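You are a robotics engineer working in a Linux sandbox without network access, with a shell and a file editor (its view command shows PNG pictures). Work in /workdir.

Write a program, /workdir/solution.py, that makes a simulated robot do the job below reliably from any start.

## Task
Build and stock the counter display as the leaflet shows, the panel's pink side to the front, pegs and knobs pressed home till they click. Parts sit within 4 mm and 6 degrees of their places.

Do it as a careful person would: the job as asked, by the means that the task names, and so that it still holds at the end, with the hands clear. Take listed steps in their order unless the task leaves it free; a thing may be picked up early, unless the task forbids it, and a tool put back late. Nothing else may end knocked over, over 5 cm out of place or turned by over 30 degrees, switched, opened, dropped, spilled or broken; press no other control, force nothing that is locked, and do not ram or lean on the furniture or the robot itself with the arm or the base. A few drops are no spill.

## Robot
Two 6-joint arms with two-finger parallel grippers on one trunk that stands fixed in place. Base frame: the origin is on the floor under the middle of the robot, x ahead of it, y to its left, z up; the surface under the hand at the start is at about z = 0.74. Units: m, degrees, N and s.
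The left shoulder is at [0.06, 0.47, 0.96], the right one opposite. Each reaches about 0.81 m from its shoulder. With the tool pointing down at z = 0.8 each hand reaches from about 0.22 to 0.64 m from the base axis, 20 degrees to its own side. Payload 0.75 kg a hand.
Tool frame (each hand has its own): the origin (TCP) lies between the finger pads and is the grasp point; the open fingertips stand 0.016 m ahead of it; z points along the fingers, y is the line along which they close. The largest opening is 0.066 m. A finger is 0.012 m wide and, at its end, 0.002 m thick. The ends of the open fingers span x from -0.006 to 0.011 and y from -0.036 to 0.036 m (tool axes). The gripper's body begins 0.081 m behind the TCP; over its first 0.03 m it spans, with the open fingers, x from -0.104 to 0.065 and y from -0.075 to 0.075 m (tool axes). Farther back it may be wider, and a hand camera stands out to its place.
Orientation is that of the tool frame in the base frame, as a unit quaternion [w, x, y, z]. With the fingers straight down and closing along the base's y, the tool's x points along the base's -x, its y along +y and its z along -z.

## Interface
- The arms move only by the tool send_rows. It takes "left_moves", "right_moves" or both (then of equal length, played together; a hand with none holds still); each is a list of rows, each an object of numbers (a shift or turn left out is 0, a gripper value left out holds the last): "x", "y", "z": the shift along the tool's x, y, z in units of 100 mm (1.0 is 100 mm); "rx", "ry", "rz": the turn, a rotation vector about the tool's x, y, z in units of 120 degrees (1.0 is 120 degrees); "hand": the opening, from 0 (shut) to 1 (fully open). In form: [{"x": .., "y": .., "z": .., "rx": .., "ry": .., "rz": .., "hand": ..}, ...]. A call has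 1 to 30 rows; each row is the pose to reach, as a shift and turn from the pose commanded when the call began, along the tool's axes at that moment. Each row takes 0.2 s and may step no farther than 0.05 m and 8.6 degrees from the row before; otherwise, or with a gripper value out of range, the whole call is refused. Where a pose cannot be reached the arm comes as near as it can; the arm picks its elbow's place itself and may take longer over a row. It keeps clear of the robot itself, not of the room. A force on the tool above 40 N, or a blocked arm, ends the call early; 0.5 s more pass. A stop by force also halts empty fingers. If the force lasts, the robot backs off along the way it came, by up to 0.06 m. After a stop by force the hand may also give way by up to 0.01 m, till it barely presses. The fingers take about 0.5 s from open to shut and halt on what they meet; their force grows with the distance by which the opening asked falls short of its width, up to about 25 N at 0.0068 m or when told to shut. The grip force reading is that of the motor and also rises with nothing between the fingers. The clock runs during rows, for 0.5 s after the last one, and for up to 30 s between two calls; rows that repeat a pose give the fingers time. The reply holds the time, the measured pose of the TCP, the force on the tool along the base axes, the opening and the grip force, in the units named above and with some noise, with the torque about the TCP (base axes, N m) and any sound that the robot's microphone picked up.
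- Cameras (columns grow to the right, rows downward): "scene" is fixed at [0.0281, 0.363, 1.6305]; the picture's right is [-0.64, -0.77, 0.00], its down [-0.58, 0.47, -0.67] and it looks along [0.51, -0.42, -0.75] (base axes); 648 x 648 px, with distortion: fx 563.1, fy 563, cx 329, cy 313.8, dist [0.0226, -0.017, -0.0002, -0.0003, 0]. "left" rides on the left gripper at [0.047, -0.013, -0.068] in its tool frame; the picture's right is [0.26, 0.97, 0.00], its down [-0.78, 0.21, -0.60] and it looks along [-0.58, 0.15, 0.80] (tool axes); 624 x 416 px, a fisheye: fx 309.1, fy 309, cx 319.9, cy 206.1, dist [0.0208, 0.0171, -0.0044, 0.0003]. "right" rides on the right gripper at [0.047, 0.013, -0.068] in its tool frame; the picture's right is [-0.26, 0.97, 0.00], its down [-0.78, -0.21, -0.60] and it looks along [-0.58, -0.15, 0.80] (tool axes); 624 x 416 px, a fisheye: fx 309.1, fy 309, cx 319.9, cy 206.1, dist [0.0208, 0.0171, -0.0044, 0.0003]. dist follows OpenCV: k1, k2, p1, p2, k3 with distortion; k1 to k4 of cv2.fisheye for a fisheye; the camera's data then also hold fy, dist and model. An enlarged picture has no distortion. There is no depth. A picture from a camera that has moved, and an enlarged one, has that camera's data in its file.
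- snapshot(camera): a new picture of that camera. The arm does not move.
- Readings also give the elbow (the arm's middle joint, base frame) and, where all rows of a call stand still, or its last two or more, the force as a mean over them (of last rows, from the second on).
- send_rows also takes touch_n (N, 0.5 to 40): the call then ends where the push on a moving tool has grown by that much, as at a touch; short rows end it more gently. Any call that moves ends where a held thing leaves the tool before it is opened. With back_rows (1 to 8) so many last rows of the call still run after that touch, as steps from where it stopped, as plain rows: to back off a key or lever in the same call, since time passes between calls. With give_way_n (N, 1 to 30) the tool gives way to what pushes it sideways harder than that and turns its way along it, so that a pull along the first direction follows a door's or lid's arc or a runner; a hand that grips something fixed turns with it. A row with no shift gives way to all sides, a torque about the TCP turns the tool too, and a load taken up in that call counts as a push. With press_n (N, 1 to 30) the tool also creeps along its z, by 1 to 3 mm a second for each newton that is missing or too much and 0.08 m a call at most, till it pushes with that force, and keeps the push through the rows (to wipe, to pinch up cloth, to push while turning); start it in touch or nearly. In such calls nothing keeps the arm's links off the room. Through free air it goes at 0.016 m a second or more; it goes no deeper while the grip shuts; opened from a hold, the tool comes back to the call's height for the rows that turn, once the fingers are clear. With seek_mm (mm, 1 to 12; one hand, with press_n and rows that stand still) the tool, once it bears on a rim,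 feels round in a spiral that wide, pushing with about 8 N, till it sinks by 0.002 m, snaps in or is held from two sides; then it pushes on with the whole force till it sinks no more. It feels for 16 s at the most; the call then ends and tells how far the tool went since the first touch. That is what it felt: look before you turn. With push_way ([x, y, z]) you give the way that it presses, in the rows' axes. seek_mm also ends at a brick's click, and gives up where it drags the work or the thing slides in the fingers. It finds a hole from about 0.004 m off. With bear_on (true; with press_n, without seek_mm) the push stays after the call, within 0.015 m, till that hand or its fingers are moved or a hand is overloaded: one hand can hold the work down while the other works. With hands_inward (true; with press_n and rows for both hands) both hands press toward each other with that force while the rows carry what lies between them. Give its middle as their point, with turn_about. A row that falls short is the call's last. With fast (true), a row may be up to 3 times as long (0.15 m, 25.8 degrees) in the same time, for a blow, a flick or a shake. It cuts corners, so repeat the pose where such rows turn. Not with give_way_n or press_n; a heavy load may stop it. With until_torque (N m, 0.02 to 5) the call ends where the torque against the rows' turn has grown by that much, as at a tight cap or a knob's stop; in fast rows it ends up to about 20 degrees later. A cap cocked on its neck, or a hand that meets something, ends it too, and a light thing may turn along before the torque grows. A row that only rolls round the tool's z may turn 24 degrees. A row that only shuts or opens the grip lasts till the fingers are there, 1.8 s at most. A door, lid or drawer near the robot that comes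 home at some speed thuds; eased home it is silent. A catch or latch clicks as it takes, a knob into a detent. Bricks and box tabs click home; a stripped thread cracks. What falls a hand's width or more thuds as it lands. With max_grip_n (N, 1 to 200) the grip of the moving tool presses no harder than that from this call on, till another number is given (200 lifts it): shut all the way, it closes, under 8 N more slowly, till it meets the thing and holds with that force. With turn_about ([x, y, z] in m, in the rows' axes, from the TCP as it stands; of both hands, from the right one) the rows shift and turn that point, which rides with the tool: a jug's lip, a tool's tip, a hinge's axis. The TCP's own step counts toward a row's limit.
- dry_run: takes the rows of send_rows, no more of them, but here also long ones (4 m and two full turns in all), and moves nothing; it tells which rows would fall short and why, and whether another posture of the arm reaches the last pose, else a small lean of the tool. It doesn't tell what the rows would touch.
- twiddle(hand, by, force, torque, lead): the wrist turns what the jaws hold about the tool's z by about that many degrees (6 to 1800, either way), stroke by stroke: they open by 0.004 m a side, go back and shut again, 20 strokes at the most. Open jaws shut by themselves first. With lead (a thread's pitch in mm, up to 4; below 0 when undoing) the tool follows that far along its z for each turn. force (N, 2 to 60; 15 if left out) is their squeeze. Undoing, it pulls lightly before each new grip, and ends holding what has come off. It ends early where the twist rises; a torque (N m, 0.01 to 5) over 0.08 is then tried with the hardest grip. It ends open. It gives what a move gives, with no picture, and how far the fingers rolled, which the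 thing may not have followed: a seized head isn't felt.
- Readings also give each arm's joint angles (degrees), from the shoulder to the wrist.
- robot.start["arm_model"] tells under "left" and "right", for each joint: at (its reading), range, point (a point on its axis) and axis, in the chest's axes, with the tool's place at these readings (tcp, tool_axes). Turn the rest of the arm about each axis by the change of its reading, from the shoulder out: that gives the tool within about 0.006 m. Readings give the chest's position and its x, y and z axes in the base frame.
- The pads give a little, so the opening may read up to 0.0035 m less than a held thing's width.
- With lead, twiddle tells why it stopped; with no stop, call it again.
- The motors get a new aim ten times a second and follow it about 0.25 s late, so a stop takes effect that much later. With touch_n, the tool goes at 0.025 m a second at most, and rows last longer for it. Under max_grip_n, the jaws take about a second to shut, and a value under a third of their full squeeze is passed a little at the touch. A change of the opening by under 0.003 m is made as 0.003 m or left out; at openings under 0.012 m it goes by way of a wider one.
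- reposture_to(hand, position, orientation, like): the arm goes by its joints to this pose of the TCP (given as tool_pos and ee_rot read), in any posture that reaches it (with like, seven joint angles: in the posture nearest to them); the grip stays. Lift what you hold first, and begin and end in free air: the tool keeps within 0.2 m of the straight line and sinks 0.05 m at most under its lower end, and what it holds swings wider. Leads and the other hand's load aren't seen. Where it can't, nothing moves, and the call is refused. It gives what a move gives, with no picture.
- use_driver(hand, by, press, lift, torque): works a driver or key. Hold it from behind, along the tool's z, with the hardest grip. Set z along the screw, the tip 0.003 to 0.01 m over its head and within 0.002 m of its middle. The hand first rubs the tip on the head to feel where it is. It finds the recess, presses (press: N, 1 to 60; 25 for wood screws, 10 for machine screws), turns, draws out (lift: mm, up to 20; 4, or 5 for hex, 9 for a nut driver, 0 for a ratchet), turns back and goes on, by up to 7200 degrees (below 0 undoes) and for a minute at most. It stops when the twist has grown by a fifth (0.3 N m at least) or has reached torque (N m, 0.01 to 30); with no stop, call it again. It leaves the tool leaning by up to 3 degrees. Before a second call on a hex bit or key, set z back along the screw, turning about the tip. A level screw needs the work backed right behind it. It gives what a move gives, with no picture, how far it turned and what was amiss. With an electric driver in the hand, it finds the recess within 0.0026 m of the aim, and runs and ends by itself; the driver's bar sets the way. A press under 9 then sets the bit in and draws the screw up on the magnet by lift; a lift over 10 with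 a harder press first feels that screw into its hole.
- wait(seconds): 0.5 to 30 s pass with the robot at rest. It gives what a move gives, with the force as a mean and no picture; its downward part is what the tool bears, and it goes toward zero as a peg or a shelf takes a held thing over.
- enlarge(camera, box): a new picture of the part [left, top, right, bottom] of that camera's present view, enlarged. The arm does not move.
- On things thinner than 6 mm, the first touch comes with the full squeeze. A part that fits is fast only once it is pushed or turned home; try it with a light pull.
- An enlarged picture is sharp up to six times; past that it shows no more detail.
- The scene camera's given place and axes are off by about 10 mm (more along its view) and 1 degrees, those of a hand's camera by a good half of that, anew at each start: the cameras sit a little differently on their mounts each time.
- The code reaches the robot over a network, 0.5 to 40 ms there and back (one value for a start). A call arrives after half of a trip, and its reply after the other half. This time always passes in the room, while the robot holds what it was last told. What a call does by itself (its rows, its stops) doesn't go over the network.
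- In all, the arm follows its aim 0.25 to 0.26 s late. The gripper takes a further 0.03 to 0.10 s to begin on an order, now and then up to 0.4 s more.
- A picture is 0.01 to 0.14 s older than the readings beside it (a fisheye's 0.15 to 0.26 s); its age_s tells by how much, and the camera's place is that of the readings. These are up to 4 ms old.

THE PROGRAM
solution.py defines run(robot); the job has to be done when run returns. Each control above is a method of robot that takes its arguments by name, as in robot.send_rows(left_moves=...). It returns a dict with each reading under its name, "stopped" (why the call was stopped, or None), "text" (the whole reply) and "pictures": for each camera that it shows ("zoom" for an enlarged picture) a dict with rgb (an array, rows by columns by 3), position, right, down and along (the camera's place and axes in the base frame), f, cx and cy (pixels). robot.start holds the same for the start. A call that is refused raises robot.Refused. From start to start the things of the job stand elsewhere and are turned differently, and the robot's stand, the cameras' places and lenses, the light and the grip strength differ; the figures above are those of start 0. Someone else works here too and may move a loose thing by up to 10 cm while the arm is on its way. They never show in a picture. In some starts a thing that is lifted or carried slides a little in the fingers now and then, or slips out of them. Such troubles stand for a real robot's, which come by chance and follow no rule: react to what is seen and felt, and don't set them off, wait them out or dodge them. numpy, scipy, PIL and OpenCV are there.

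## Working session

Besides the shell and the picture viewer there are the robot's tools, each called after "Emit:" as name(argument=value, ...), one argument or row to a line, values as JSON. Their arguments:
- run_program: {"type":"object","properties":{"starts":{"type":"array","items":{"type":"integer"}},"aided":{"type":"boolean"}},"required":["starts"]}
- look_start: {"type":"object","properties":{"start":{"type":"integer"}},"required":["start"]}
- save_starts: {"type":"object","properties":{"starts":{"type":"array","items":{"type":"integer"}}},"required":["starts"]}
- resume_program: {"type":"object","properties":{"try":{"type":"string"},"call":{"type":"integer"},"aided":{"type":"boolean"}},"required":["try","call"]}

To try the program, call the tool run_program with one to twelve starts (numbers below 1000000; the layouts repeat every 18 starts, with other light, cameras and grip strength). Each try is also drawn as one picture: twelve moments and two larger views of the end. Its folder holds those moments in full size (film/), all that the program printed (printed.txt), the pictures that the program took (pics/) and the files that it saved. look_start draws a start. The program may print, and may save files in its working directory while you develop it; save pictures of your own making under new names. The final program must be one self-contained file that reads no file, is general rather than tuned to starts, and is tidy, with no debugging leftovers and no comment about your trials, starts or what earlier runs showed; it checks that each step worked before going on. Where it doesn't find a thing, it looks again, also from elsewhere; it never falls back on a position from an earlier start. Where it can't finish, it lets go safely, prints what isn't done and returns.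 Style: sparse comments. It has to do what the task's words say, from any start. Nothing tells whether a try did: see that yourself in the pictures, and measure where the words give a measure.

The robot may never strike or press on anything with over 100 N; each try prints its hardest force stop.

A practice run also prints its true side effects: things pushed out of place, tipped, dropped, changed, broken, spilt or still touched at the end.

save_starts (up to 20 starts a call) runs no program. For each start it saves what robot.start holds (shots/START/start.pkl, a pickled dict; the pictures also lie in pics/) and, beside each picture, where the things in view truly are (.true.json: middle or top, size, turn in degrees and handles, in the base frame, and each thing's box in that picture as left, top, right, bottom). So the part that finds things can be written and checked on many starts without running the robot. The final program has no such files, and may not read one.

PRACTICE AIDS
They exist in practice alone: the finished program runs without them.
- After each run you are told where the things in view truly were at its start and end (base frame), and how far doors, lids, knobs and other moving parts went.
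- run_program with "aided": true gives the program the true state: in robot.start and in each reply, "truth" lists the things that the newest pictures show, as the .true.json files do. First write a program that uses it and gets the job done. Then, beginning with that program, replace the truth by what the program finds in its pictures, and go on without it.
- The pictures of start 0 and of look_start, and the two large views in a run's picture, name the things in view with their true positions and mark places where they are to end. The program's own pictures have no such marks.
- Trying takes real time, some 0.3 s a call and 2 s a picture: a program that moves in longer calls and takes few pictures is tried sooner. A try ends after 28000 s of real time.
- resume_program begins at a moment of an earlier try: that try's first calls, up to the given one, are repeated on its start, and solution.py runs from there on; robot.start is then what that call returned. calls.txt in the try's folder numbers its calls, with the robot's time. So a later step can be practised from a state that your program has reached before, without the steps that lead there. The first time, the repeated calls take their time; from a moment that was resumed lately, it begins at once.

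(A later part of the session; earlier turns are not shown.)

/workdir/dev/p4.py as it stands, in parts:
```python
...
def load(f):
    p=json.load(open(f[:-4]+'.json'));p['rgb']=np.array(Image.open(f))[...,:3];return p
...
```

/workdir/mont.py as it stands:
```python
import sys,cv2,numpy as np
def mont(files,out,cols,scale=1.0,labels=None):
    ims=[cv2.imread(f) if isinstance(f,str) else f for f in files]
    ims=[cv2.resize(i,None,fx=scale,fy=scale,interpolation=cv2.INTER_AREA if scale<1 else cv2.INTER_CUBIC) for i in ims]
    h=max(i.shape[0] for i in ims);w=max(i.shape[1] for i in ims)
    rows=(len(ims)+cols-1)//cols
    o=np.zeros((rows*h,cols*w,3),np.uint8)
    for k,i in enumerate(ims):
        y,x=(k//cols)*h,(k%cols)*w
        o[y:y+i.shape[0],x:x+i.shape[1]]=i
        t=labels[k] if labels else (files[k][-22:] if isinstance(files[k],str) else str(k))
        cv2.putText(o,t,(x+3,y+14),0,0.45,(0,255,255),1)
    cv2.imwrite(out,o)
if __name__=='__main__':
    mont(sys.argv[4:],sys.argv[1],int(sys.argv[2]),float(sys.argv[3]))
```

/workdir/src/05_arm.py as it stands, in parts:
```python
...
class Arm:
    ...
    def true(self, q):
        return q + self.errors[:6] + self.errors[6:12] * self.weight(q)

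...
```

View /workdir/v/a.png

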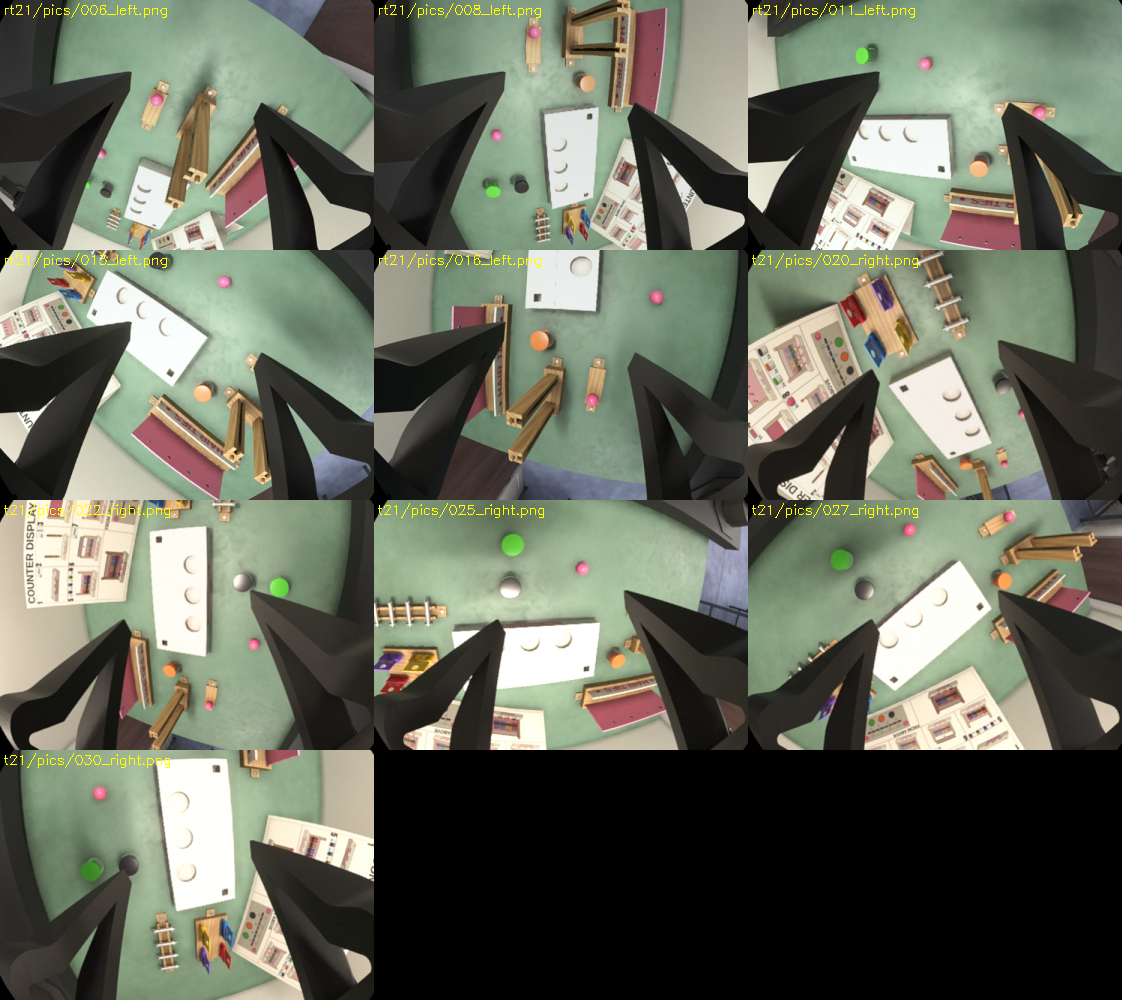

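```bash
cd /workdir; df -h . | tail -1; nproc; free -g | head -2; du -sh runs; ./lg 066_start29 | sed -n '/STEP panel/,$p' | grep -v "see " | cut -c1-170 | head -110
```

```text
/dev/vda        252G  3.7G   78G   5% /
2
               total        used        free      shared  buff/cache   available
Mem:               3           0           3           0           0           3
1.8G	runs
STEP panel t=304.4 01:53:50
GRASP panel left [-2.3 2.2 -9.0] z [0.57 0.48 -0.67] x [-0.76 0.01 -0.64] -10.96
#183 {'right': 30} [0.2795, -0.4424, 1.0712] F[11.7, 1.9, 5.9] w0.0445 g0.1
#184 {'right': 1} [0.2794, -0.4423, 1.0711] F[5.5, 1.3, 1.2] w0.0445 g0.0
#185 reposture_to {'hand': 'left'} [0.3681, 0.1166, 0.8471] F[2.4, -0.7, -2.3] w0.0382 g0.1
#186 {'left': 30} [0.555, 0.1338, 0.964] F[-15.2, 10.7, -2.6] w0.0502 g0.2
#187 {'left': 10} [0.712, 0.225, 0.9078] F[-19.4, 4.7, -2.2] w0.0502 g0.1
#189 {'left': 6} [0.7237, 0.2122, 0.8882] F[-29.5, 7.5, 0.1] w0.0502 g0.0
#191 {'left': 7} [0.736, 0.1994, 0.8744] F[-31.4, 8.0, 0.7] w0.0502 g0.0
#192 {'left': 2} [0.7344, 0.2004, 0.8671] F[9.5, -3.2, -7.5] w0.0502 g0.0
#193 {'left': 2} [0.7369, 0.2008, 0.8813] F[34.6, -9.3, -3.6] w0.0502 g0.1
#194 {'left': 2} [0.7369, 0.2008, 0.8797] F[10.1, -1.1, 4.1] w0.0502 g0.0
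#195 {'left': 2} [0.7358, 0.201, 0.8744] F[6.6, -0.5, 4.5] w0.0502 g0.1
#196 {'left': 2} [0.7358, 0.2003, 0.8721] F[-31.5, 8.6, 1.6] w0.0502 g0.1
  > at panel [2.4 -1.7 2.0][0.3 0.1 -0.3] [16 65 31 31 45 -83]
#197 {'left': 1} [0.7338, 0.2, 0.8694] F[10.1, -1.2, 1.1] w0.0151 g23.3
#198 {'left': 1} [0.7333, 0.1999, 0.8696] F[28.2, -7.9, -7.2] w0.015 g22.4
  > pull 1.9 0.0 [-0.5 -0.1 0.2] 0.015 [28 -8 -7] 
#199 {'left': 1} [0.7337, 0.1996, 0.8755] F[-15.2, 3.4, -6.7] w0.0144 g22.3
  > pull 2.7 0.0 [-0.2 -0.5 6.2] 0.0144 [-15 3 -7] 
#200 {'left': 1} [0.7292, 0.2015, 0.8747] F[24.3, -7.4, -6.7] w0.012 g16.8
  > pull 0.9 1.8 [-5.0 1.0 5.7] 0.012 [24 -7 -7] 
#201 {'left': 1} [0.729, 0.2019, 0.8752] F[36.6, -10.4, -6.5] w0.012 g16.5
  > pull 1.9 1.8 [-5.2 1.4 6.3] 0.012 [37 -10 -6] 
#202 {'left': 1} [0.7289, 0.202, 0.8753] F[4.7, -2.4, -8.8] w0.012 g16.5
  > pull 2.6 2.0 [-5.3 1.5 6.4] 0.012 [5 -2 -9] 
#203 {'left': 1} [0.7287, 0.2007, 0.874] F[23.1, -6.2, 1.2] w0.0117 g15.9  stopped in row 1 (left hand): the force on the tool passed its limit at 40 N 
  > pull 3.4 2.1 [-5.4 0.2 5.1] 0.0117 [23 -6 1] 
#204 {'left': 1} [0.7295, 0.202, 0.8759] F[7.3, -3.7, -8.9] w0.012 g16.7 
  > pull 4.9 2.1 [-4.7 1.5 7.0] 0.012 [7 -4 -9] 
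#205 {'left': 1} [0.7285, 0.2033, 0.8769] F[-1.9, -0.2, -10.1] w0.0116 g16.1 
  > pull 4.9 2.6 [-5.8 2.7 8.1] 0.0116 [-2 -0 -10] 
#206 {'left': 1} [0.728, 0.2049, 0.8786] F[-8.1, 1.9, 0.2] w0.0111 g14.0  stopped in row 1 (left hand): the force on the tool passed its limit at 40 N 
  > pull 5.3 3.5 [-6.2 4.2 10.0] 0.0111 [-8 2 0] 
#207 {'left': 1} [0.7273, 0.2108, 0.889] F[-11.1, 1.5, -8.4] w0.0085 g18.8 
  > pull 5.3 5.2 [-7.3 9.8 20.6] 0.0085 [-11 2 -8] 
#208 {'left': 1} [0.7187, 0.2163, 0.8919] F[0.2, -1.5, -8.9] w0.0072 g16.1 
  > pull 3.0 11.0 [-16.7 14.6 24.0] 0.0072 [0 -2 -9] 
#209 {'left': 1} [0.7189, 0.2252, 0.8999] F[16.8, -1.6, -5.1] w0.0072 g15.5 
  > pull 3.2 11.0 [-16.8 23.4 32.0] 0.0072 [17 -2 -5] 
#210 {'left': 7} [0.7201, 0.233, 0.9063] F[-8.6, 2.6, -3.6] w0.0069 g14.7 
#211 {'left': 6} [0.7199, 0.2253, 0.9012] F[35.1, -6.4, -2.3] w0.0072 g15.8 
#212 {'left': 1} [0.719, 0.2237, 0.9024] F[-2.5, 1.0, -4.9] w0.0501 g0.0 
#213 {'left': 8} [0.702, 0.2507, 0.9316] F[33.6, -6.3, -0.8] w0.0501 g0.1 
the panel did not come up
GRASP panel left [-5.6 -1.9 -9.3] z [0.59 0.48 -0.64] x [-0.75 0.03 -0.67] -10.22
#214 reposture_to {'hand': 'left'} [0.7018, 0.2506, 0.9334] F[-17.8, 4.2, -3.2] w0.0501 g0.1 
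#215 {'left': 6} [0.6966, 0.2571, 0.9328] F[10.9, -2.1, -0.2] w0.0501 g0.0 
the panel is not where it was
#217 {'right': 6} [0.2787, -0.4438, 1.0712] F[3.5, 0.6, -1.0] w0.0445 g0.0 
#218 {'left': 13} [0.6472, 0.2298, 0.8721] F[0.4, 0.5, -3.3] w0.066 g0.0 
#220 {'left': 22} [0.6666, 0.1923, 0.8872] F[-21.6, 14.3, -0.8] w0.066 g0.1 
#221 {'left': 14} [0.6698, 0.1744, 0.8921] F[10.7, -7.6, 0.3] w0.066 g0.1 
#223 {'left': 13} [0.6966, 0.2832, 0.8636] F[21.1, -3.2, -1.1] w0.066 g0.0 
GRASP panel left [-3.3 -3.8 -7.9] z [0.51 0.64 -0.57] x [-0.76 0.04 -0.64] -13.08
#225 {'left': 24} [0.6975, 0.2528, 0.9619] F[-14.3, 3.5, -0.5] w0.0501 g0.0 
#226 {'left': 14} [0.717, 0.2227, 0.9061] F[16.3, -4.1, -0.7] w0.0501 g0.1 
#228 {'left': 6} [0.7305, 0.2144, 0.891] F[-22.2, 5.0, 2.1] w0.0501 g0.0 
#230 {'left': 7} [0.744, 0.2016, 0.8778] F[-32.4, 8.9, 2.2] w0.0501 g0.0 
  > at panel [-0.2 -0.7 -0.5][0.2 0.1 -0.2] [17 62 35 28 38 -78]
#231 {'left': 1} [0.7438, 0.2015, 0.8781] F[27.8, -6.9, 2.8] w0.0142 g22.6 
#232 {'left': 6} [0.732, 0.2011, 0.8796] F[32.4, -7.1, -3.7] w0.012 g23.1 
#233 {'left': 1} [0.7319, 0.2006, 0.8795] F[27.05, -6.63, -4.35] w0.0501 g0.2 
#234 {'left': 8} [0.7058, 0.2241, 0.9062] F[26.9, -8.1, -4.3] w0.0501 g0.1 
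GRASP panel left [-2.6 3.5 -8.8] z [0.56 0.50 -0.66] x [-0.76 0.00 -0.64] -11.12
#236 {'left': 6} [0.7114, 0.2265, 0.9053] F[1.8, -0.8, 0.0] w0.0501 g0.0 
#238 {'left': 6} [0.7226, 0.2138, 0.8904] F[-27.2, 7.0, 1.3] w0.0501 g0.0 
#240 {'left': 7} [0.7349, 0.2009, 0.8763] F[-11.4, 2.6, 2.7] w0.0501 g0.0 
  > at panel [-0.7 -0.7 0.0][0.2 -0.1 0.1] [16 62 36 33 41 -85]
#241 {'left': 1} [0.7347, 0.2011, 0.8732] F[11.9, -2.2, 0.1] w0.0146 g23.0 
#242 {'left': 1} [0.7338, 0.2009, 0.8744] F[29.1, -6.8, -6.4] w0.0135 g22.4 
  > pull 1.9 0.0 [-1.0 -0.3 1.3] 0.0135 [29 -7 -6] 
#243 {'left': 1} [0.7338, 0.2009, 0.8755] F[-7.2, 1.7, -8.8] w0.013 g23.6 
  > pull 2.2 0.0 [-1.0 -0.3 2.4] 0.013 [-7 2 -9] 
#244 {'left': 1} [0.7346, 0.2012, 0.8791] F[36.0, -9.9, -5.7] w0.0116 g22.3 
  > pull 2.6 0.0 [-0.0 0.0 6.0] 0.0116 [36 -10 -6] 
#245 {'left': 1} [0.7308, 0.2024, 0.8794] F[35.0, -11.0, -7.7] w0.01 g23.2 
  > pull 1.9 1.6 [-4.1 0.8 6.7] 0.01 [35 -11 -8] 
#246 {'left': 1} [0.7283, 0.2028, 0.8789] F[0.1, -1.3, -9.1] w0.0096 g22.7 
  > pull 2.4 2.3 [-6.7 1.1 6.2] 0.0096 [0 -1 -9] 
#247 {'left': 1} [0.7284, 0.2025, 0.8801] F[0.6, -1.5, -8.5] w0.0095 g23.3 
  > pull 3.5 2.3 [-6.6 0.8 7.4] 0.0095 [1 -2 -8] 
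#248 {'left': 1} [0.7281, 0.2026, 0.8809] F[9.6, -4.2, -9.5] w0.0095 g23.3 
  > pull 3.9 2.9 [-6.9 0.9 8.3] 0.0095 [10 -4 -10] 
#249 {'left': 1} [0.7262, 0.2032, 0.8819] F[2.8, -3.1, -9.5] w0.0091 g22.9 
  > pull 4.3 3.7 [-9.0 1.3 9.5] 0.0091 [3 -3 -10] 
#250 {'left': 1} [0.7242, 0.2033, 0.8833] F[-1.3, -2.2, -11.1] w0.0087 g23.2 
  > pull 4.6 4.8 [-11.2 1.2 10.9] 0.0087 [-1 -2 -11] 
#251 {'left': 1} [0.7232, 0.2046, 0.8909] F[-6.1, -1.0, -7.9] w0.0085 g23.0 
  > pull 4.8 6.1 [-12.5 2.2 18.8] 0.0085 [-6 -1 -8] 
#252 {'left': 1} [0.7136, 0.2086, 0.8925] F[10.4, -4.8, -8.6] w0.0068 g22.3 
  > pull 3.8 11.0 [-22.9 5.4 21.0] 0.0068 [10 -5 -9] 
#253 {'left': 1} [0.7135, 0.2135, 0.8975] F[-3.4, -1.4, -10.2] w0.0062 g23.0 
  > pull 4.6 11.0 [-23.3 10.2 26.0] 0.0062 [-3 -1 -10] 
#254 {'left': 1} [0.7139, 0.2149, 0.8989] F[23.8, -6.7, -10.1] w0.0062 g23.6 
  > pull 5.1 11.0 [-22.9 11.6 27.4] 0.0062 [24 -7 -10] 
#255 {'left': 1} [0.7151, 0.2176, 0.9017] F[1.5, -1.0, -13.1] w0.0062 g22.9 
  > pull 7.2 11.0 [-21.8 14.3 30.2] 0.0062 [2 -1 -13] 
#256 {'left': 7} [0.7166, 0.22, 0.9222] F[-16.2, 3.3, -0.6] w0.0044 g22.7 
  > taken panel aside [340.3 226.2 -0.3 381.0 228.8 -0.3] gaps [-160.3 -147.8] sd [8.24 8.00 8.40] tilt [23.6 -0.8 9.0]
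#257 reposture_to {'hand': 'left'} [0.7168, 0.22, 0.9277] F[-5.5, 2.0, -0.5] w0.0044 g23.3 
#258 {'left': 23} [0.7051, 0.2081, 0.9076] F[1.4, 0.1, -1.3] w0.0044 g22.7  stopped in row 3 (left hand): the force on the tool passed its limit at 40 N 
the left arm was stopped on its way
Traceback (most recent call last):
  File "/workdir/dev/harness.py", line 85, in steps
    try: job.persist(f,*a)
         ~~~~~~~~~~~^^^^^^
  File "/workdir/src/12_build.py", line 310, in persist
    raise trouble
  File "/workdir/src/12_build.py", line 306, in persist
```

```bash
cd /workdir; ./lg 066_start18 | sed -n '/STEP placing/,$p' | cut -c1-170 | head -100; cat runs/066_start18/printed.txt | cut -c1-600; ls runs/066_start18/ov
```

```text
STEP placingthebase t=48.1 01:50:11
GRASP black tub left [0.0 0.0 -18.0] z [0.16 -0.07 -0.98] x [0.90 -0.40 0.17] 0.4
#26 {'left': 22} [0.4762, 0.1756, 0.928] F[-10.8, 8.9, -1.9] w0.0559 g0.1
#27 {'left': 11} [0.4609, 0.0627, 0.8211] F[8.6, -10.3, -0.9] w0.0559 g0.0
   see 0028_000_l black tub 0.87 151 [-0.1 3.1 -1.3][0.1 0.1 0.0]
#29 {'left': 6} [0.4639, 0.0639, 0.7973] F[-11.9, 12.8, 3.7] w0.0559 g0.2
   see 0030_001_l black tub 0.77 135 [0.6 0.1 -0.0][0.0 0.1 -0.0]
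#31 {'left': 7} [0.4685, 0.0621, 0.776] F[-7.9, 8.6, 4.1] w0.0559 g0.0
#32 {'left': 2} [0.4676, 0.063, 0.7726] F[0.1, 0.6, 3.7] w0.0559 g0.0
#33 {'left': 2} [0.4644, 0.0649, 0.7701] F[12.6, -13.1, -6.3] w0.0559 g0.1
#34 {'left': 2} [0.467, 0.0623, 0.7754] F[-0.2, -0.3, -7.5] w0.0559 g0.0
  > at black tub [-0.2 0.3 -0.9][0.1 -0.2 0.3] [48 54 58 -9 62 -156]
#35 {'left': 1} [0.4665, 0.0624, 0.7766] F[-3.1, 3.5, 0.4] w0.0406 g25.0
#36 {'left': 10} [0.4658, 0.0622, 0.8219] F[0.2, 0.5, -7.5] w0.0406 g25.0
#37 {'left': 24} [0.4542, 0.1762, 0.9446] F[14.7, -11.4, 0.1] w0.0406 g25.2
#38 {'left': 28} [0.434, 0.2534, 0.8146] F[-4.5, 2.0, -2.4] w0.0406 g25.2
#39 {'left': 7} [0.4359, 0.2514, 0.7841] F[2.5, -1.0, 11.1] w0.0406 g24.7
#40 {'left': 7} [0.4383, 0.2501, 0.7837] F[-0.4, 2.2, 18.5] w0.0406 g25.2
#41 {'left': 1} [0.434, 0.2531, 0.7727] F[1.64, 0.15, 6.99] w0.0564 g0.1
#42 {'left': 8} [0.4355, 0.2603, 0.8186] F[0.1, -1.6, -7.5] w0.0564 g0.1
GRASP green tub right [-0.0 0.0 -18.0] z [-0.00 0.00 -1.00] x [-0.10 0.99 0.00] 0.77
#43 {'right': 18} [0.4277, -0.1752, 0.8279] F[-10.1, -7.8, -2.2] w0.0559 g0.2
   see 0044_002_r green tub 0.91 174 [1.8 2.5 -0.3][0.0 -0.1 -0.0]
#45 {'right': 6} [0.4299, -0.1738, 0.8017] F[-2.9, -1.4, 4.1] w0.0559 g0.0
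#46 {'right': 2} [0.4302, -0.1726, 0.8016] F[-11.3, -9.6, 2.2] w0.0559 g0.1
   see 0047_003_r green tub 0.92 180 [-0.3 0.0 -0.1][0.0 -0.0 0.0]
#48 {'right': 7} [0.4321, -0.1718, 0.7812] F[3.3, 2.6, 5.0] w0.0559 g0.0
#49 {'right': 2} [0.4298, -0.1734, 0.7789] F[12.8, 9.1, -4.2] w0.0559 g0.1
#50 {'right': 2} [0.4303, -0.173, 0.7812] F[5.6, 4.0, -6.6] w0.0559 g0.2
  > at green tub [-0.2 -0.7 -0.3][-0.1 0.0 -0.1] [-38 38 88 -4 54 -126]
#51 {'right': 1} [0.4306, -0.1727, 0.7815] F[-7.1, -5.5, -0.1] w0.0403 g25.0
#52 {'right': 10} [0.431, -0.1722, 0.8261] F[-1.2, -1.6, -9.0] w0.0403 g25.1
#53 {'right': 17} [0.2647, -0.3598, 0.8207] F[-1.5, -0.9, -1.5] w0.0403 g25.2
#54 {'right': 7} [0.2654, -0.3609, 0.7839] F[1.9, 1.9, 6.7] w0.0403 g24.7
#55 {'right': 6} [0.2662, -0.3618, 0.7799] F[4.1, 2.3, 13.4] w0.0403 g24.9
#56 {'right': 1} [0.2653, -0.3626, 0.7781] F[1.32, 1.31, 7.06] w0.0564 g0.0
#57 {'right': 8} [0.2644, -0.3617, 0.8227] F[-0.7, -1.3, -11.4] w0.0564 g0.1
GRASP knob left [0.0 0.0 -4.0] z [0.00 0.00 -1.00] x [0.10 0.99 0.00] -1.33
#58 reposture_to {'hand': 'left'} [0.439, 0.2595, 0.8248] F[-0.4, 0.5, -2.5] w0.0564 g0.1
#59 {'left': 30} [0.5673, -0.0493, 0.9795] F[-10.8, 8.6, 1.0] w0.0425 g0.1
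#60 {'left': 21} [0.5363, 0.1433, 0.8104] F[-6.2, 5.0, -2.8] w0.0425 g0.1
   see 0061_004_l knob 0.00 0 [0.0 0.0 0.0][0.0 0.0 0.0]
the knob is not where it was
#62 reposture_to {'hand': 'right'} [0.2674, -0.3598, 0.8251] F[-1.0, 1.6, -3.1] w0.0564 g0.1
#63 {'right': 12} [0.2715, -0.4429, 1.0693] F[0.4, 1.4, -1.1] w0.0564 g0.0
#64 {'left': 11} [0.4773, 0.1431, 0.8603] F[-1.0, 1.2, -2.3] w0.066 g0.0
#66 {'left': 20} [0.4748, 0.1039, 0.858] F[3.9, -5.0, -1.2] w0.066 g0.1
#68 {'left': 21} [0.5256, 0.1808, 0.9236] F[2.5, -1.2, -0.4] w0.066 g0.1
GRASP knob left [0.0 0.0 -4.0] z [0.50 0.00 -0.87] x [0.87 0.00 0.50] -0.88
#70 {'left': 16} [0.5641, 0.0981, 0.8048] F[0.4, -0.1, -1.6] w0.042 g0.1
   see 0071_005_l knob 1.00 40 [3.4 -2.3 4.7][0.2 -0.7 -0.1]
#72 {'left': 6} [0.5788, 0.0962, 0.7906] F[-16.7, 14.7, 2.4] w0.042 g0.1
   see 0073_006_l knob 1.00 41 [1.1 -0.1 0.7][-0.0 0.3 -0.2]
#74 {'left': 7} [0.5892, 0.096, 0.7718] F[-13.3, 11.9, 4.9] w0.042 g0.0
  > at knob [-0.4 0.1 -0.7][-0.1 -0.1 0.1] [42 63 46 -30 54 -126]
#75 {'left': 1} [0.5903, 0.0922, 0.7773] F[3.2, -4.0, 0.7] w0.0 g19.7
#76 {'left': 1} [0.5897, 0.0944, 0.7748] F[7.7, -7.82, 0.15] w0.0415 g0.1
#77 {'left': 8} [0.568, 0.0937, 0.8146] F[17.7, -15.3, -5.6] w0.0415 g0.1
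the fingers missed the knob
#78 {'left': 27} [0.3201, 0.4396, 1.0567] F[10.0, -2.7, 2.7] w0.0415 g0.1
#79 {'left': 8} [0.2617, 0.4591, 1.0667] F[1.2, -0.4, 0.7] w0.0415 g0.1
#80 {'right': 6} [0.2711, -0.4428, 1.0698] F[-2.3, 0.9, -6.9] w0.0564 g0.1
GRASP knob left [0.0 0.0 -4.0] z [0.49 -0.10 -0.87] x [0.85 -0.18 0.50] -0.89
#81 {'left': 25} [0.5021, 0.1252, 0.881] F[-11.8, 9.8, 0.6] w0.0415 g0.0
#82 {'left': 13} [0.565, 0.1022, 0.8049] F[-6.4, 5.9, -1.3] w0.0415 g0.0
   see 0083_007_l knob 1.00 42 [6.3 4.1 2.9][0.5 -0.7 0.1]
#84 {'left': 6} [0.5829, 0.1037, 0.7905] F[-15.8, 12.2, 3.6] w0.0415 g0.1
   see 0085_008_l knob 1.00 40 [1.9 0.7 -0.8][0.0 0.1 -0.2]
#86 {'left': 7} [0.596, 0.1012, 0.7716] F[-16.9, 13.4, 3.6] w0.0415 g0.0
#87 {'left': 2} [0.5953, 0.1027, 0.7699] F[1.1, -1.1, 2.8] w0.0415 g0.1
  > at knob [-0.3 -0.5 0.2][-0.1 0.1 0.1] [40 60 53 -24 45 -142]
#88 {'left': 1} [0.5964, 0.1006, 0.7753] F[-4.0, 1.4, 1.0] w0.0 g19.2
#89 {'left': 1} [0.5964, 0.1008, 0.7753] F[2.4, -2.21, 0.83] w0.0415 g0.1
#90 {'left': 8} [0.5759, 0.1054, 0.8159] F[15.9, -14.0, -6.4] w0.0415 g0.1
the fingers missed the knob
Traceback (most recent call last):
  File "/workdir/dev/harness.py", line 85, in steps
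    try: job.persist(f,*a)
         ~~~~~~~~~~~^^^^^^
  File "/workdir/src/12_build.py", line 310, in persist
    raise trouble
  File "/workdir/src/12_build.py", line 305, in persist
    self.recover(trouble)
    ~~~~~~~~~~~~^^^^^^^^^
  File "/workdir/src/12_build.py", line 297, in recover
    self.bring_base()
    ~~~~~~~~~~~~~~~^^
  File "/workdir/src/10_base.py", line 227, in bring_base
    self.set_aside(body, swept)
    ~~~~~~~~~~~~~~^^^^^^^^^^^^^
  File "/workdir/src/10_base.py", line 159, in set_aside
    self.pick_round(body, arm, grasp)
    ~~~~~~~~~~~~~~~^^^^^^^^^^^^^^^^^^
  File "/workdir/src/10_base.py", line 140, in pick_round
    self.clasp(arm, body, grasp, 0.041 if tub else 0.0275)
    ~~~~~~~~~~^^^^^^^^^^^^^^^^^^^^^^^^^^^^^^^^^^^^^^^^^^^^
  File "/workdir/src/09_handling.py", line 122, in clasp
    raise Trouble(f"the fingers missed the {body.name}")
lib.Trouble: the fingers missed the knob

FAILED placingthebase lib.Trouble: the fingers missed the knob
False
0028_000_l.jpg
0030_001_l.jpg
0044_002_r.jpg
0047_003_r.jpg
0061_004_l.jpg
0071_005_l.jpg
0073_006_l.jpg
0083_007_l.jpg
0085_008_l.jpg
```

```bash
cd /workdir; python3 mont.py v/a.png 3 0.7 runs/066_start18/ov/00{61,71,73,83,85}*.jpg runs/066_start18/pics/008_left.png; python3 - <<'E'
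import json
T=json.load(open(f'/workdir/shots/0/pics/000_scene.true.json'))
print([(t['name'],t.get('centre'),t.get('tilt')) for t in T['things'] if 'tub' in t['name'] or 'knob' in t['name'] or 'base' in t['name']])
E
```

```text
[('display base', [0.605, -0.134, 0.757], 0), ('black elastics tub', [0.466, 0.053, 0.761], 0), ('orange elastics tub', [0.322, -0.303, 0.761], 0), ('green elastics tub', [0.43, -0.168, 0.761], 0), ('pink post knob', [0.505, 0.294, 0.752], 158), ('pink post knob', [0.532, 0.142, 0.754], 96)][ WARN:0@0.012] global loadsave.cpp:275 findDecoder imread_('runs/066_start18/pics/008_left.png'): can't open/read file: check file path/integrity
Traceback (most recent call last):
  File "/workdir/mont.py", line 15, in <module>
    mont(sys.argv[4:],sys.argv[1],int(sys.argv[2]),float(sys.argv[3]))
    ~~~~^^^^^^^^^^^^^^^^^^^^^^^^^^^^^^^^^^^^^^^^^^^^^^^^^^^^^^^^^^^^^^
  File "/workdir/mont.py", line 4, in mont
    ims=[cv2.resize(i,None,fx=scale,fy=scale,interpolation=cv2.INTER_AREA if scale<1 else cv2.INTER_CUBIC) for i in ims]
         ~~~~~~~~~~^^^^^^^^^^^^^^^^^^^^^^^^^^^^^^^^^^^^^^^^^^^^^^^^^^^^^^^^^^^^^^^^^^^^^^^^^^^^^^^^^^^^^^^
cv2.error: OpenCV(4.12.0) /io/opencv/modules/imgproc/src/resize.cpp:4208: error: (-215:Assertion failed) !ssize.empty() in function 'resize'
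```

View /workdir/v/a.png

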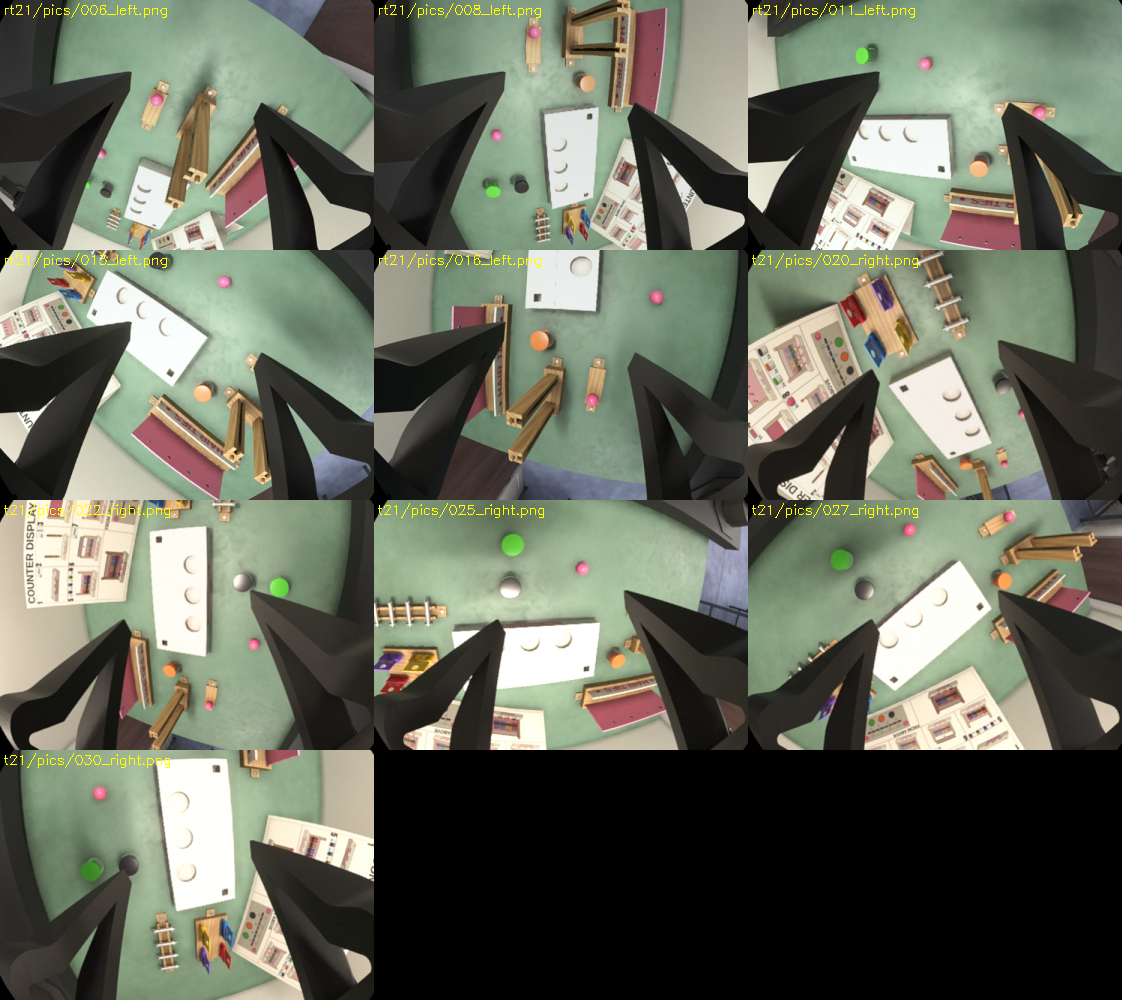

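```bash
cd /workdir; python3 mont.py v/a.png 3 0.55 runs/066_start18/ov/00{61,71,73,83,85}*.jpg runs/066_start18/pics/$(ls runs/066_start18/pics | grep png | sed -n 5p)
```

```text
(no output)
```

View /workdir/v/a.png

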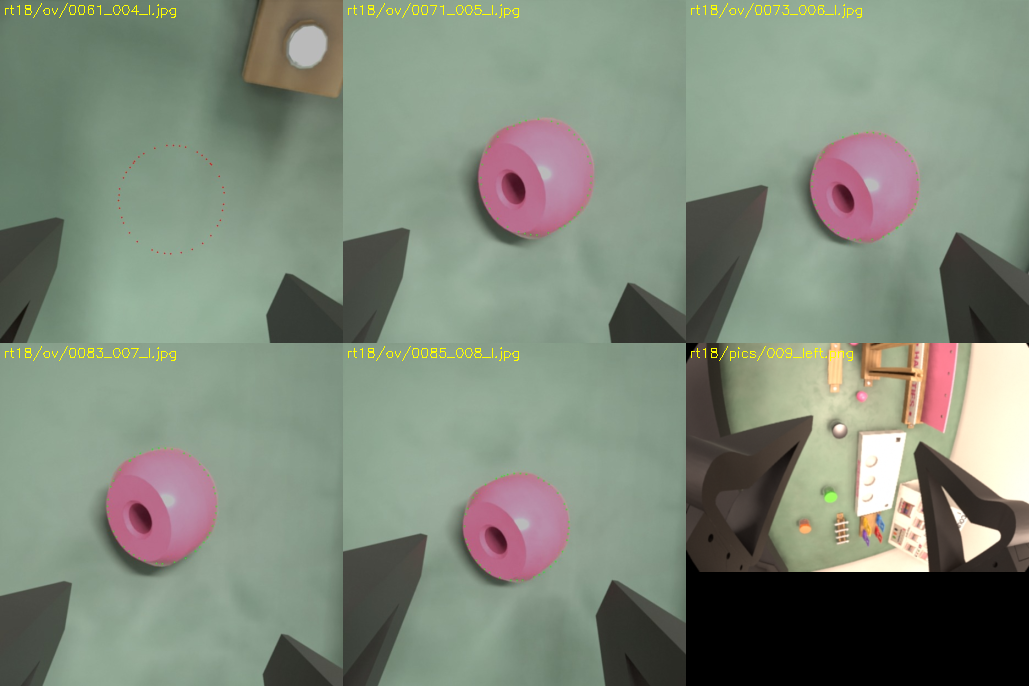

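```bash
cd /workdir; for s in 19 27 34; do echo == $s; ./l 066_start$s | sed -n '/STEP peg1/,/STEP redcard/p' | awk '/STEP/{print;next} /> seen/{last=$0;next} /braced/{print last; print $0; next} /> press/{p=p" "$3":"$5" "$6" "$7"/"$8" "$9" "$10; next} {if(p!=""&&($0~/left peg|click/)){print p; p=""} if($0~/left peg|click/)print}' | sed 's/  > //' | cut -c1-330 | head -34; done
```

```text
== 19
STEP peg1 t=361.5 01:54:47
seen peg aside [-0.0 0.2 -0.3] gaps [-0.9] sd [0.40 0.54 0.22] tilt [-1.3 0.4 -0.0]
braced [-0.8 -1.2 -1.6][-0.1 -0.2 0.7] [26 53 67 74 92 -39]
 2.0:[0.5 -0.3 0.5]/[-0.1 0.0 0.1] 4.5:[1.1 -0.6 0.3]/[-0.4 0.0 0.4] 7.0:[1.8 1.3 1.0]/[-0.6 -0.1 0.8] 9.5:[2.5 0.4 0.1]/[-0.5 0.1 1.5] 12.0:[3.1 0.8 0.6]/[-1.3 0.5 0.2] 14.5:[5.0 0.5 0.4]/[-3.0 0.7 0.7]
left peg (np.float64(0.8710666059552985), np.float64(179.4397208267915)) [0.1 -0.0 0.1][-0.3 0.0 -0.0]
STEP peg2 t=456.5 01:56:20
seen peg aside [-0.0 0.8 0.1] gaps [-0.5] sd [0.25 0.52 0.23] tilt [-1.4 0.7 0.0]
braced [-0.5 -0.4 -1.0][0.0 0.0 0.1] [33 47 67 60 74 4]
 2.0:[-0.0 0.7 0.0]/[-0.2 -0.2 0.2] 4.5:[0.2 0.9 -0.2]/[-0.0 0.3 0.4] 7.0:[0.1 1.0 -0.0]/[-0.1 0.5 0.5] 9.5:[0.1 1.0 -0.4]/[-0.1 0.8 0.7] 12.0:[0.2 1.2 -0.2]/[-0.1 1.2 0.6] 14.5:[0.1 1.8 0.1]/[0.0 2.5 3.1] 17.0:[-0.1 1.7 0.2]/[0.0 2.5 3.0] 19.5:[-0.3 1.5 -0.0]/[-0.3 2.5 2.9] 22.0:[-0.3 1.2 -0.5]/[-0.4 2.5 2.9]
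the peg does not click
seen peg aside [-0.0 1.0 -0.3] gaps [-0.8] sd [0.39 0.44 0.23] tilt [-0.6 0.4 -0.0]
braced [-0.3 -0.6 -1.7][0.0 -0.2 -0.1] [33 47 66 60 74 4]
 2.0:[0.1 0.7 0.1]/[-0.1 0.2 0.2] 4.5:[0.3 1.2 0.1]/[0.2 0.9 -0.2] 7.0:[0.4 1.2 0.4]/[0.3 1.8 0.1] 9.5:[0.3 1.3 0.4]/[0.3 2.1 0.1] 12.0:[0.2 1.8 -0.1]/[0.2 2.6 -0.3] 14.5:[0.2 2.2 0.2]/[-0.0 3.1 0.0] 17.0:[0.1 1.9 0.8]/[0.0 3.4 0.3] 19.5:[0.7 2.8 1.5]/[0.4 3.8 0.4] 22.0:[0.5 2.8 1.8]/[0.2 3.9 0.6]
the peg does not click
seen peg aside [0.0 -0.0 0.2] gaps [0.8] sd [0.35 0.45 0.23] tilt [-2.7 -0.1 -0.2]
braced [-0.7 -1.6 -2.2][0.3 -0.4 0.2] [33 47 66 61 74 5]
 2.0:[0.9 -0.3 -0.0]/[-0.8 -0.4 0.2] 4.5:[1.4 -0.3 -0.2]/[-0.5 -0.3 0.8] 7.0:[2.3 -0.1 0.1]/[-0.4 -0.3 0.8] 9.5:[3.2 0.2 0.3]/[-0.7 0.1 1.3] 12.0:[3.8 0.1 0.2]/[-0.7 0.2 1.7] 14.5:[6.1 -0.6 -0.3]/[-1.7 -0.1 2.0]
left peg (np.float64(0.9406701888244838), np.float64(216.35414342963128)) [0.0 0.0 -0.4][-0.5 -0.1 -0.0]
STEP peg3 t=730.4 02:01:58
seen peg aside [-0.0 0.5 -0.6] gaps [-0.2] sd [0.28 0.54 0.27] tilt [-1.7 -0.3 -0.3]
braced [-0.4 -0.3 -0.7][0.2 -0.1 0.0] [36 52 60 70 72 0]
 2.0:[1.2 -0.5 0.2]/[-0.1 0.0 0.1] 4.5:[1.7 -0.3 0.3]/[-0.4 0.6 2.6] 7.0:[3.3 0.1 0.4]/[-0.3 0.7 2.2] 9.5:[3.7 0.2 0.5]/[-0.7 1.2 1.0] 12.0:[5.7 -0.4 0.2]/[-2.1 1.5 1.1]
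left peg (np.float64(0.9010498454686168), np.float64(189.22046754840952)) [0.0 -0.0 -0.3][-0.3 0.0 -0.0]
STEP peg4 t=820.2 02:03:41
seen peg aside [0.0 0.4 0.2] gaps [-1.5] sd [1.79 0.38 0.25] tilt [-0.9 0.1 -0.2]
braced [0.7 0.9 -1.9][0.0 0.0 0.1] [40 61 37 58 77 -23]
 2.0:[0.5 0.1 -0.0]/[-0.1 -0.1 0.3] 4.5:[2.0 0.5 0.2]/[0.2 0.6 0.3] 7.0:[3.2 0.5 -0.1]/[-0.1 2.8 0.3] 9.5:[3.7 0.4 0.1]/[-0.1 2.7 0.4] 12.0:[6.2 -0.0 -0.2]/[-1.1 2.5 -0.3]
left peg (np.float64(0.8588861587578512), np.float64(188.95495492672728)) [0.0 -0.0 -0.1][-0.3 -0.3 -0.0]
STEP redcard t=904.4 02:05:26
== 27
STEP peg1 t=518.7 01:57:32
seen peg aside [-0.0 0.9 0.4] gaps [-3.7] sd [0.41 0.49 0.24] tilt [0.2 0.3 -0.2]
braced [-1.2 -0.5 -2.1][0.0 -0.5 0.1] [27 52 68 70 89 -40]
 2.0:[-0.3 0.3 0.4]/[-0.3 -0.1 0.1] 4.5:[0.0 0.3 0.2]/[-0.2 -0.1 0.4] 7.0:[1.1 1.6 0.1]/[0.4 0.9 0.8] 9.5:[1.9 0.9 -0.1]/[0.1 1.1 1.2] 12.0:[2.4 1.0 0.1]/[-0.2 1.3 1.2] 14.5:[5.0 0.6 -0.0]/[-1.3 1.0 1.9]
left peg (np.float64(0.9812480743352144), np.float64(201.15585523871897)) [0.6 0.1 0.1][0.1 0.3 0.0]
STEP peg2 t=627.4 01:59:30
seen peg aside [-0.0 0.1 -0.8] gaps [0.8] sd [0.30 0.46 0.27] tilt [-1.1 1.1 -0.4]
braced [-0.7 -0.8 -2.2][0.1 -0.5 0.4] [34 48 66 57 73 4]
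 2.0:[0.4 0.7 1.0]/[-0.5 -0.3 0.1] 4.5:[1.4 1.1 0.6]/[-0.4 0.3 0.5] 7.0:[1.6 1.2 0.8]/[-0.7 0.5 1.3] 9.5:[2.7 1.3 0.4]/[-0.8 0.7 1.6] 12.0:[2.9 1.4 0.8]/[-1.0 0.8 2.6] 14.5:[5.7 0.5 0.3]/[-1.7 0.8 2.9]
left peg (np.float64(0.9566280372214949), np.float64(227.6774728587158)) [0.0 -0.0 -0.1][-0.8 0.7 0.0]
STEP peg3 t=760.7 02:02:00
seen peg aside [-0.0 0.3 0.3] gaps [-2.3] sd [1.71 0.39 0.21] tilt [-1.0 0.2 1.6]
braced [-0.5 -0.3 -1.5][-0.2 -0.3 0.0] [36 53 59 66 71 0]
 2.0:[0.4 -0.1 0.2]/[-0.2 -0.0 0.2] 4.5:[1.4 -0.1 0.4]/[0.0 0.5 0.3] 7.0:[1.8 0.0 0.4]/[0.1 0.9 1.0] 9.5:[3.3 0.1 0.1]/[0.2 1.3 1.1] 12.0:[3.9 0.2 0.3]/[-0.0 1.9 1.5] 14.5:[5.4 -0.1 -0.1]/[-1.8 1.6 1.5]
left peg (np.float64(0.92834393345582), np.float64(187.52547455807564)) [0.0 0.0 -0.1][-0.3 0.1 -0.0]
STEP peg4 t=854.5 02:03:40
seen peg aside [0.0 -0.1 -0.1] gaps [-2.9] sd [2.24 0.41 0.42] tilt [-0.3 0.3 0.2]
braced [-1.0 0.3 -0.8][0.2 -0.4 0.1] [40 62 40 64 71 11]
 2.0:[0.9 0.1 0.2]/[-0.1 -0.0 0.3] 4.5:[1.7 0.5 0.3]/[-0.3 0.1 0.4] 7.0:[2.4 0.6 0.1]/[0.1 1.1 -0.3] 9.5:[3.8 0.7 -0.1]/[-0.0 1.0 2.8] 12.0:[4.3 0.5 0.1]/[0.1 0.7 4.5] 14.5:[5.7 0.7 -0.1]/[-2.2 -0.6 3.9]
left peg (np.float64(0.8601311190003521), np.float64(191.80923953707853)) [0.1 -0.0 0.0][-0.3 -0.1 0.0]
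STEP redcard t=951.0 02:05:30
== 34
STEP peg1 t=475.8 01:56:27
seen peg aside [-0.0 -0.9 -0.0] gaps [-3.7] sd [0.46 0.81 0.25] tilt [-0.7 -0.0 -0.2]
braced [0.3 -2.7 -1.0][-0.1 -0.1 0.5] [28 56 59 68 95 -18]
 2.0:[-0.2 -0.1 0.1]/[-0.1 -0.0 0.1] 4.5:[0.2 1.0 0.5]/[-0.7 0.6 -0.0] 7.0:[0.5 1.5 0.2]/[-1.0 0.5 0.5] 9.5:[0.5 1.6 0.0]/[-1.6 1.2 1.1] 12.0:[1.1 1.2 0.3]/[-1.7 1.1 1.3] 14.5:[1.1 1.4 0.3]/[-2.1 1.2 1.2] 17.0:[4.1 0.5 0.2]/[-2.8 0.6 1.3]
left peg (np.float64(0.890922305252102), np.float64(187.09368410294144)) [0.0 0.0 -0.1][-0.1 -0.2 0.0]
STEP peg2 t=576.5 01:58:04
seen peg aside [-0.0 -1.0 -0.2] gaps [0.3] sd [0.49 0.89 0.34] tilt [-3.7 0.3 -0.1]
braced [-0.5 -1.5 -0.9][0.2 -0.1 0.0] [35 51 59 54 79 3]
 2.0:[0.1 0.2 -0.0]/[-0.1 0.1 0.1] 4.5:[1.1 0.2 0.2]/[0.0 -0.1 0.8] 7.0:[2.0 1.0 0.5]/[0.1 -0.1 0.9] 9.5:[2.8 1.0 0.3]/[-0.2 0.1 2.0] 12.0:[3.3 1.2 0.3]/[-0.4 0.3 2.0] 14.5:[3.8 1.6 0.0]/[-0.2 0.9 2.4] 17.0:[4.3 1.3 -0.0]/[0.3 1.9 2.7] 19.5:[4.0 1.6 0.1]/[-0.0 2.5 2.8] 22.0:[3.9 1.2 -1.3]/[-1.0 2.9 3.5]
the peg does not click
seen peg aside [-0.0 0.0 -0.3] gaps [-0.5] sd [0.38 0.92 0.32] tilt [-1.6 0.0 -0.2]
braced [0.3 -0.5 0.0][0.0 0.2 0.2] [35 51 59 54 79 3]
 2.0:[0.4 0.1 0.4]/[-0.1 0.1 0.2] 4.5:[0.8 -0.1 0.5]/[-0.2 0.5 0.3] 7.0:[1.7 0.5 -2.1]/[-0.3 1.0 0.8] 9.5:[1.9 0.4 -2.3]/[-1.0 1.8 0.4] 12.0:[1.9 0.4 -1.8]/[-1.1 2.1 0.8] 14.5:[2.2 0.9 -0.8]/[-1.1 1.4 1.7] 17.0:[2.8 1.8 -0.4]/[-1.0 2.1 2.3] 19.5:[3.2 2.1 -0.2]/[-1.0 2.3 2.7] 22.0:[4.9 2.5 0.9]/[-3.0 2.6 3.4]
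left peg (np.float64(0.9448821893468391), np.float64(166.29926532504368)) [0.0 0.0 -0.4][-0.2 0.1 -0.0]
STEP peg3 t=746.6 02:01:22
seen peg aside [-0.0 -0.3 0.2] gaps [0.3] sd [0.51 0.82 0.27] tilt [-0.3 0.3 -0.0]
braced [-0.2 -4.4 -2.0][0.2 -0.5 0.4] [37 56 52 64 77 -1]
 2.0:[0.6 -0.0 0.3]/[-0.1 -0.0 0.1] 4.5:[1.0 0.1 0.4]/[0.1 -0.6 2.8] 7.0:[1.7 0.1 0.3]/[0.2 -0.6 3.5] 9.5:[2.8 0.3 0.1]/[-0.0 -0.4 4.2] 12.0:[3.5 0.2 0.3]/[0.0 -0.3 4.6] 14.5:[5.2 0.3 -0.0]/[-1.7 -0.0 4.5]
left peg (np.float64(0.9386260699899364), np.float64(188.66384006797722)) [0.0 0.0 -0.1][0.1 -0.2 0.0]
STEP peg4 t=843.7 02:03:02
seen peg aside [0.0 0.2 0.2] gaps [-3.4] sd [2.33 0.60 0.36] tilt [-0.3 0.4 0.7]
braced [0.4 0.3 -1.2][0.1 0.1 -0.2] [42 64 31 53 81 109]
 2.0:[0.8 0.2 0.4]/[0.0 -0.1 0.0] 4.5:[1.0 0.2 0.3]/[-0.3 -0.0 -1.1] 7.0:[1.2 0.4 0.9]/[-0.2 1.1 4.3] 9.5:[1.8 0.3 -0.1]/[-1.3 1.5 -2.1] 12.0:[3.8 0.3 -0.9]/[-0.0 2.5 -1.1] 14.5:[3.1 0.7 -0.5]/[-4.0 1.6 -0.4]
left peg (np.float64(0.36522109705884676), np.float64(73.4094405088282)) [-0.0 -0.0 0.0][-0.0 0.0 0.0]
left peg (np.float64(0.4408668118612228), np.float64(48.93621611659573)) [-0.0 0.0 -0.0][0.0 -0.0 0.0]
```

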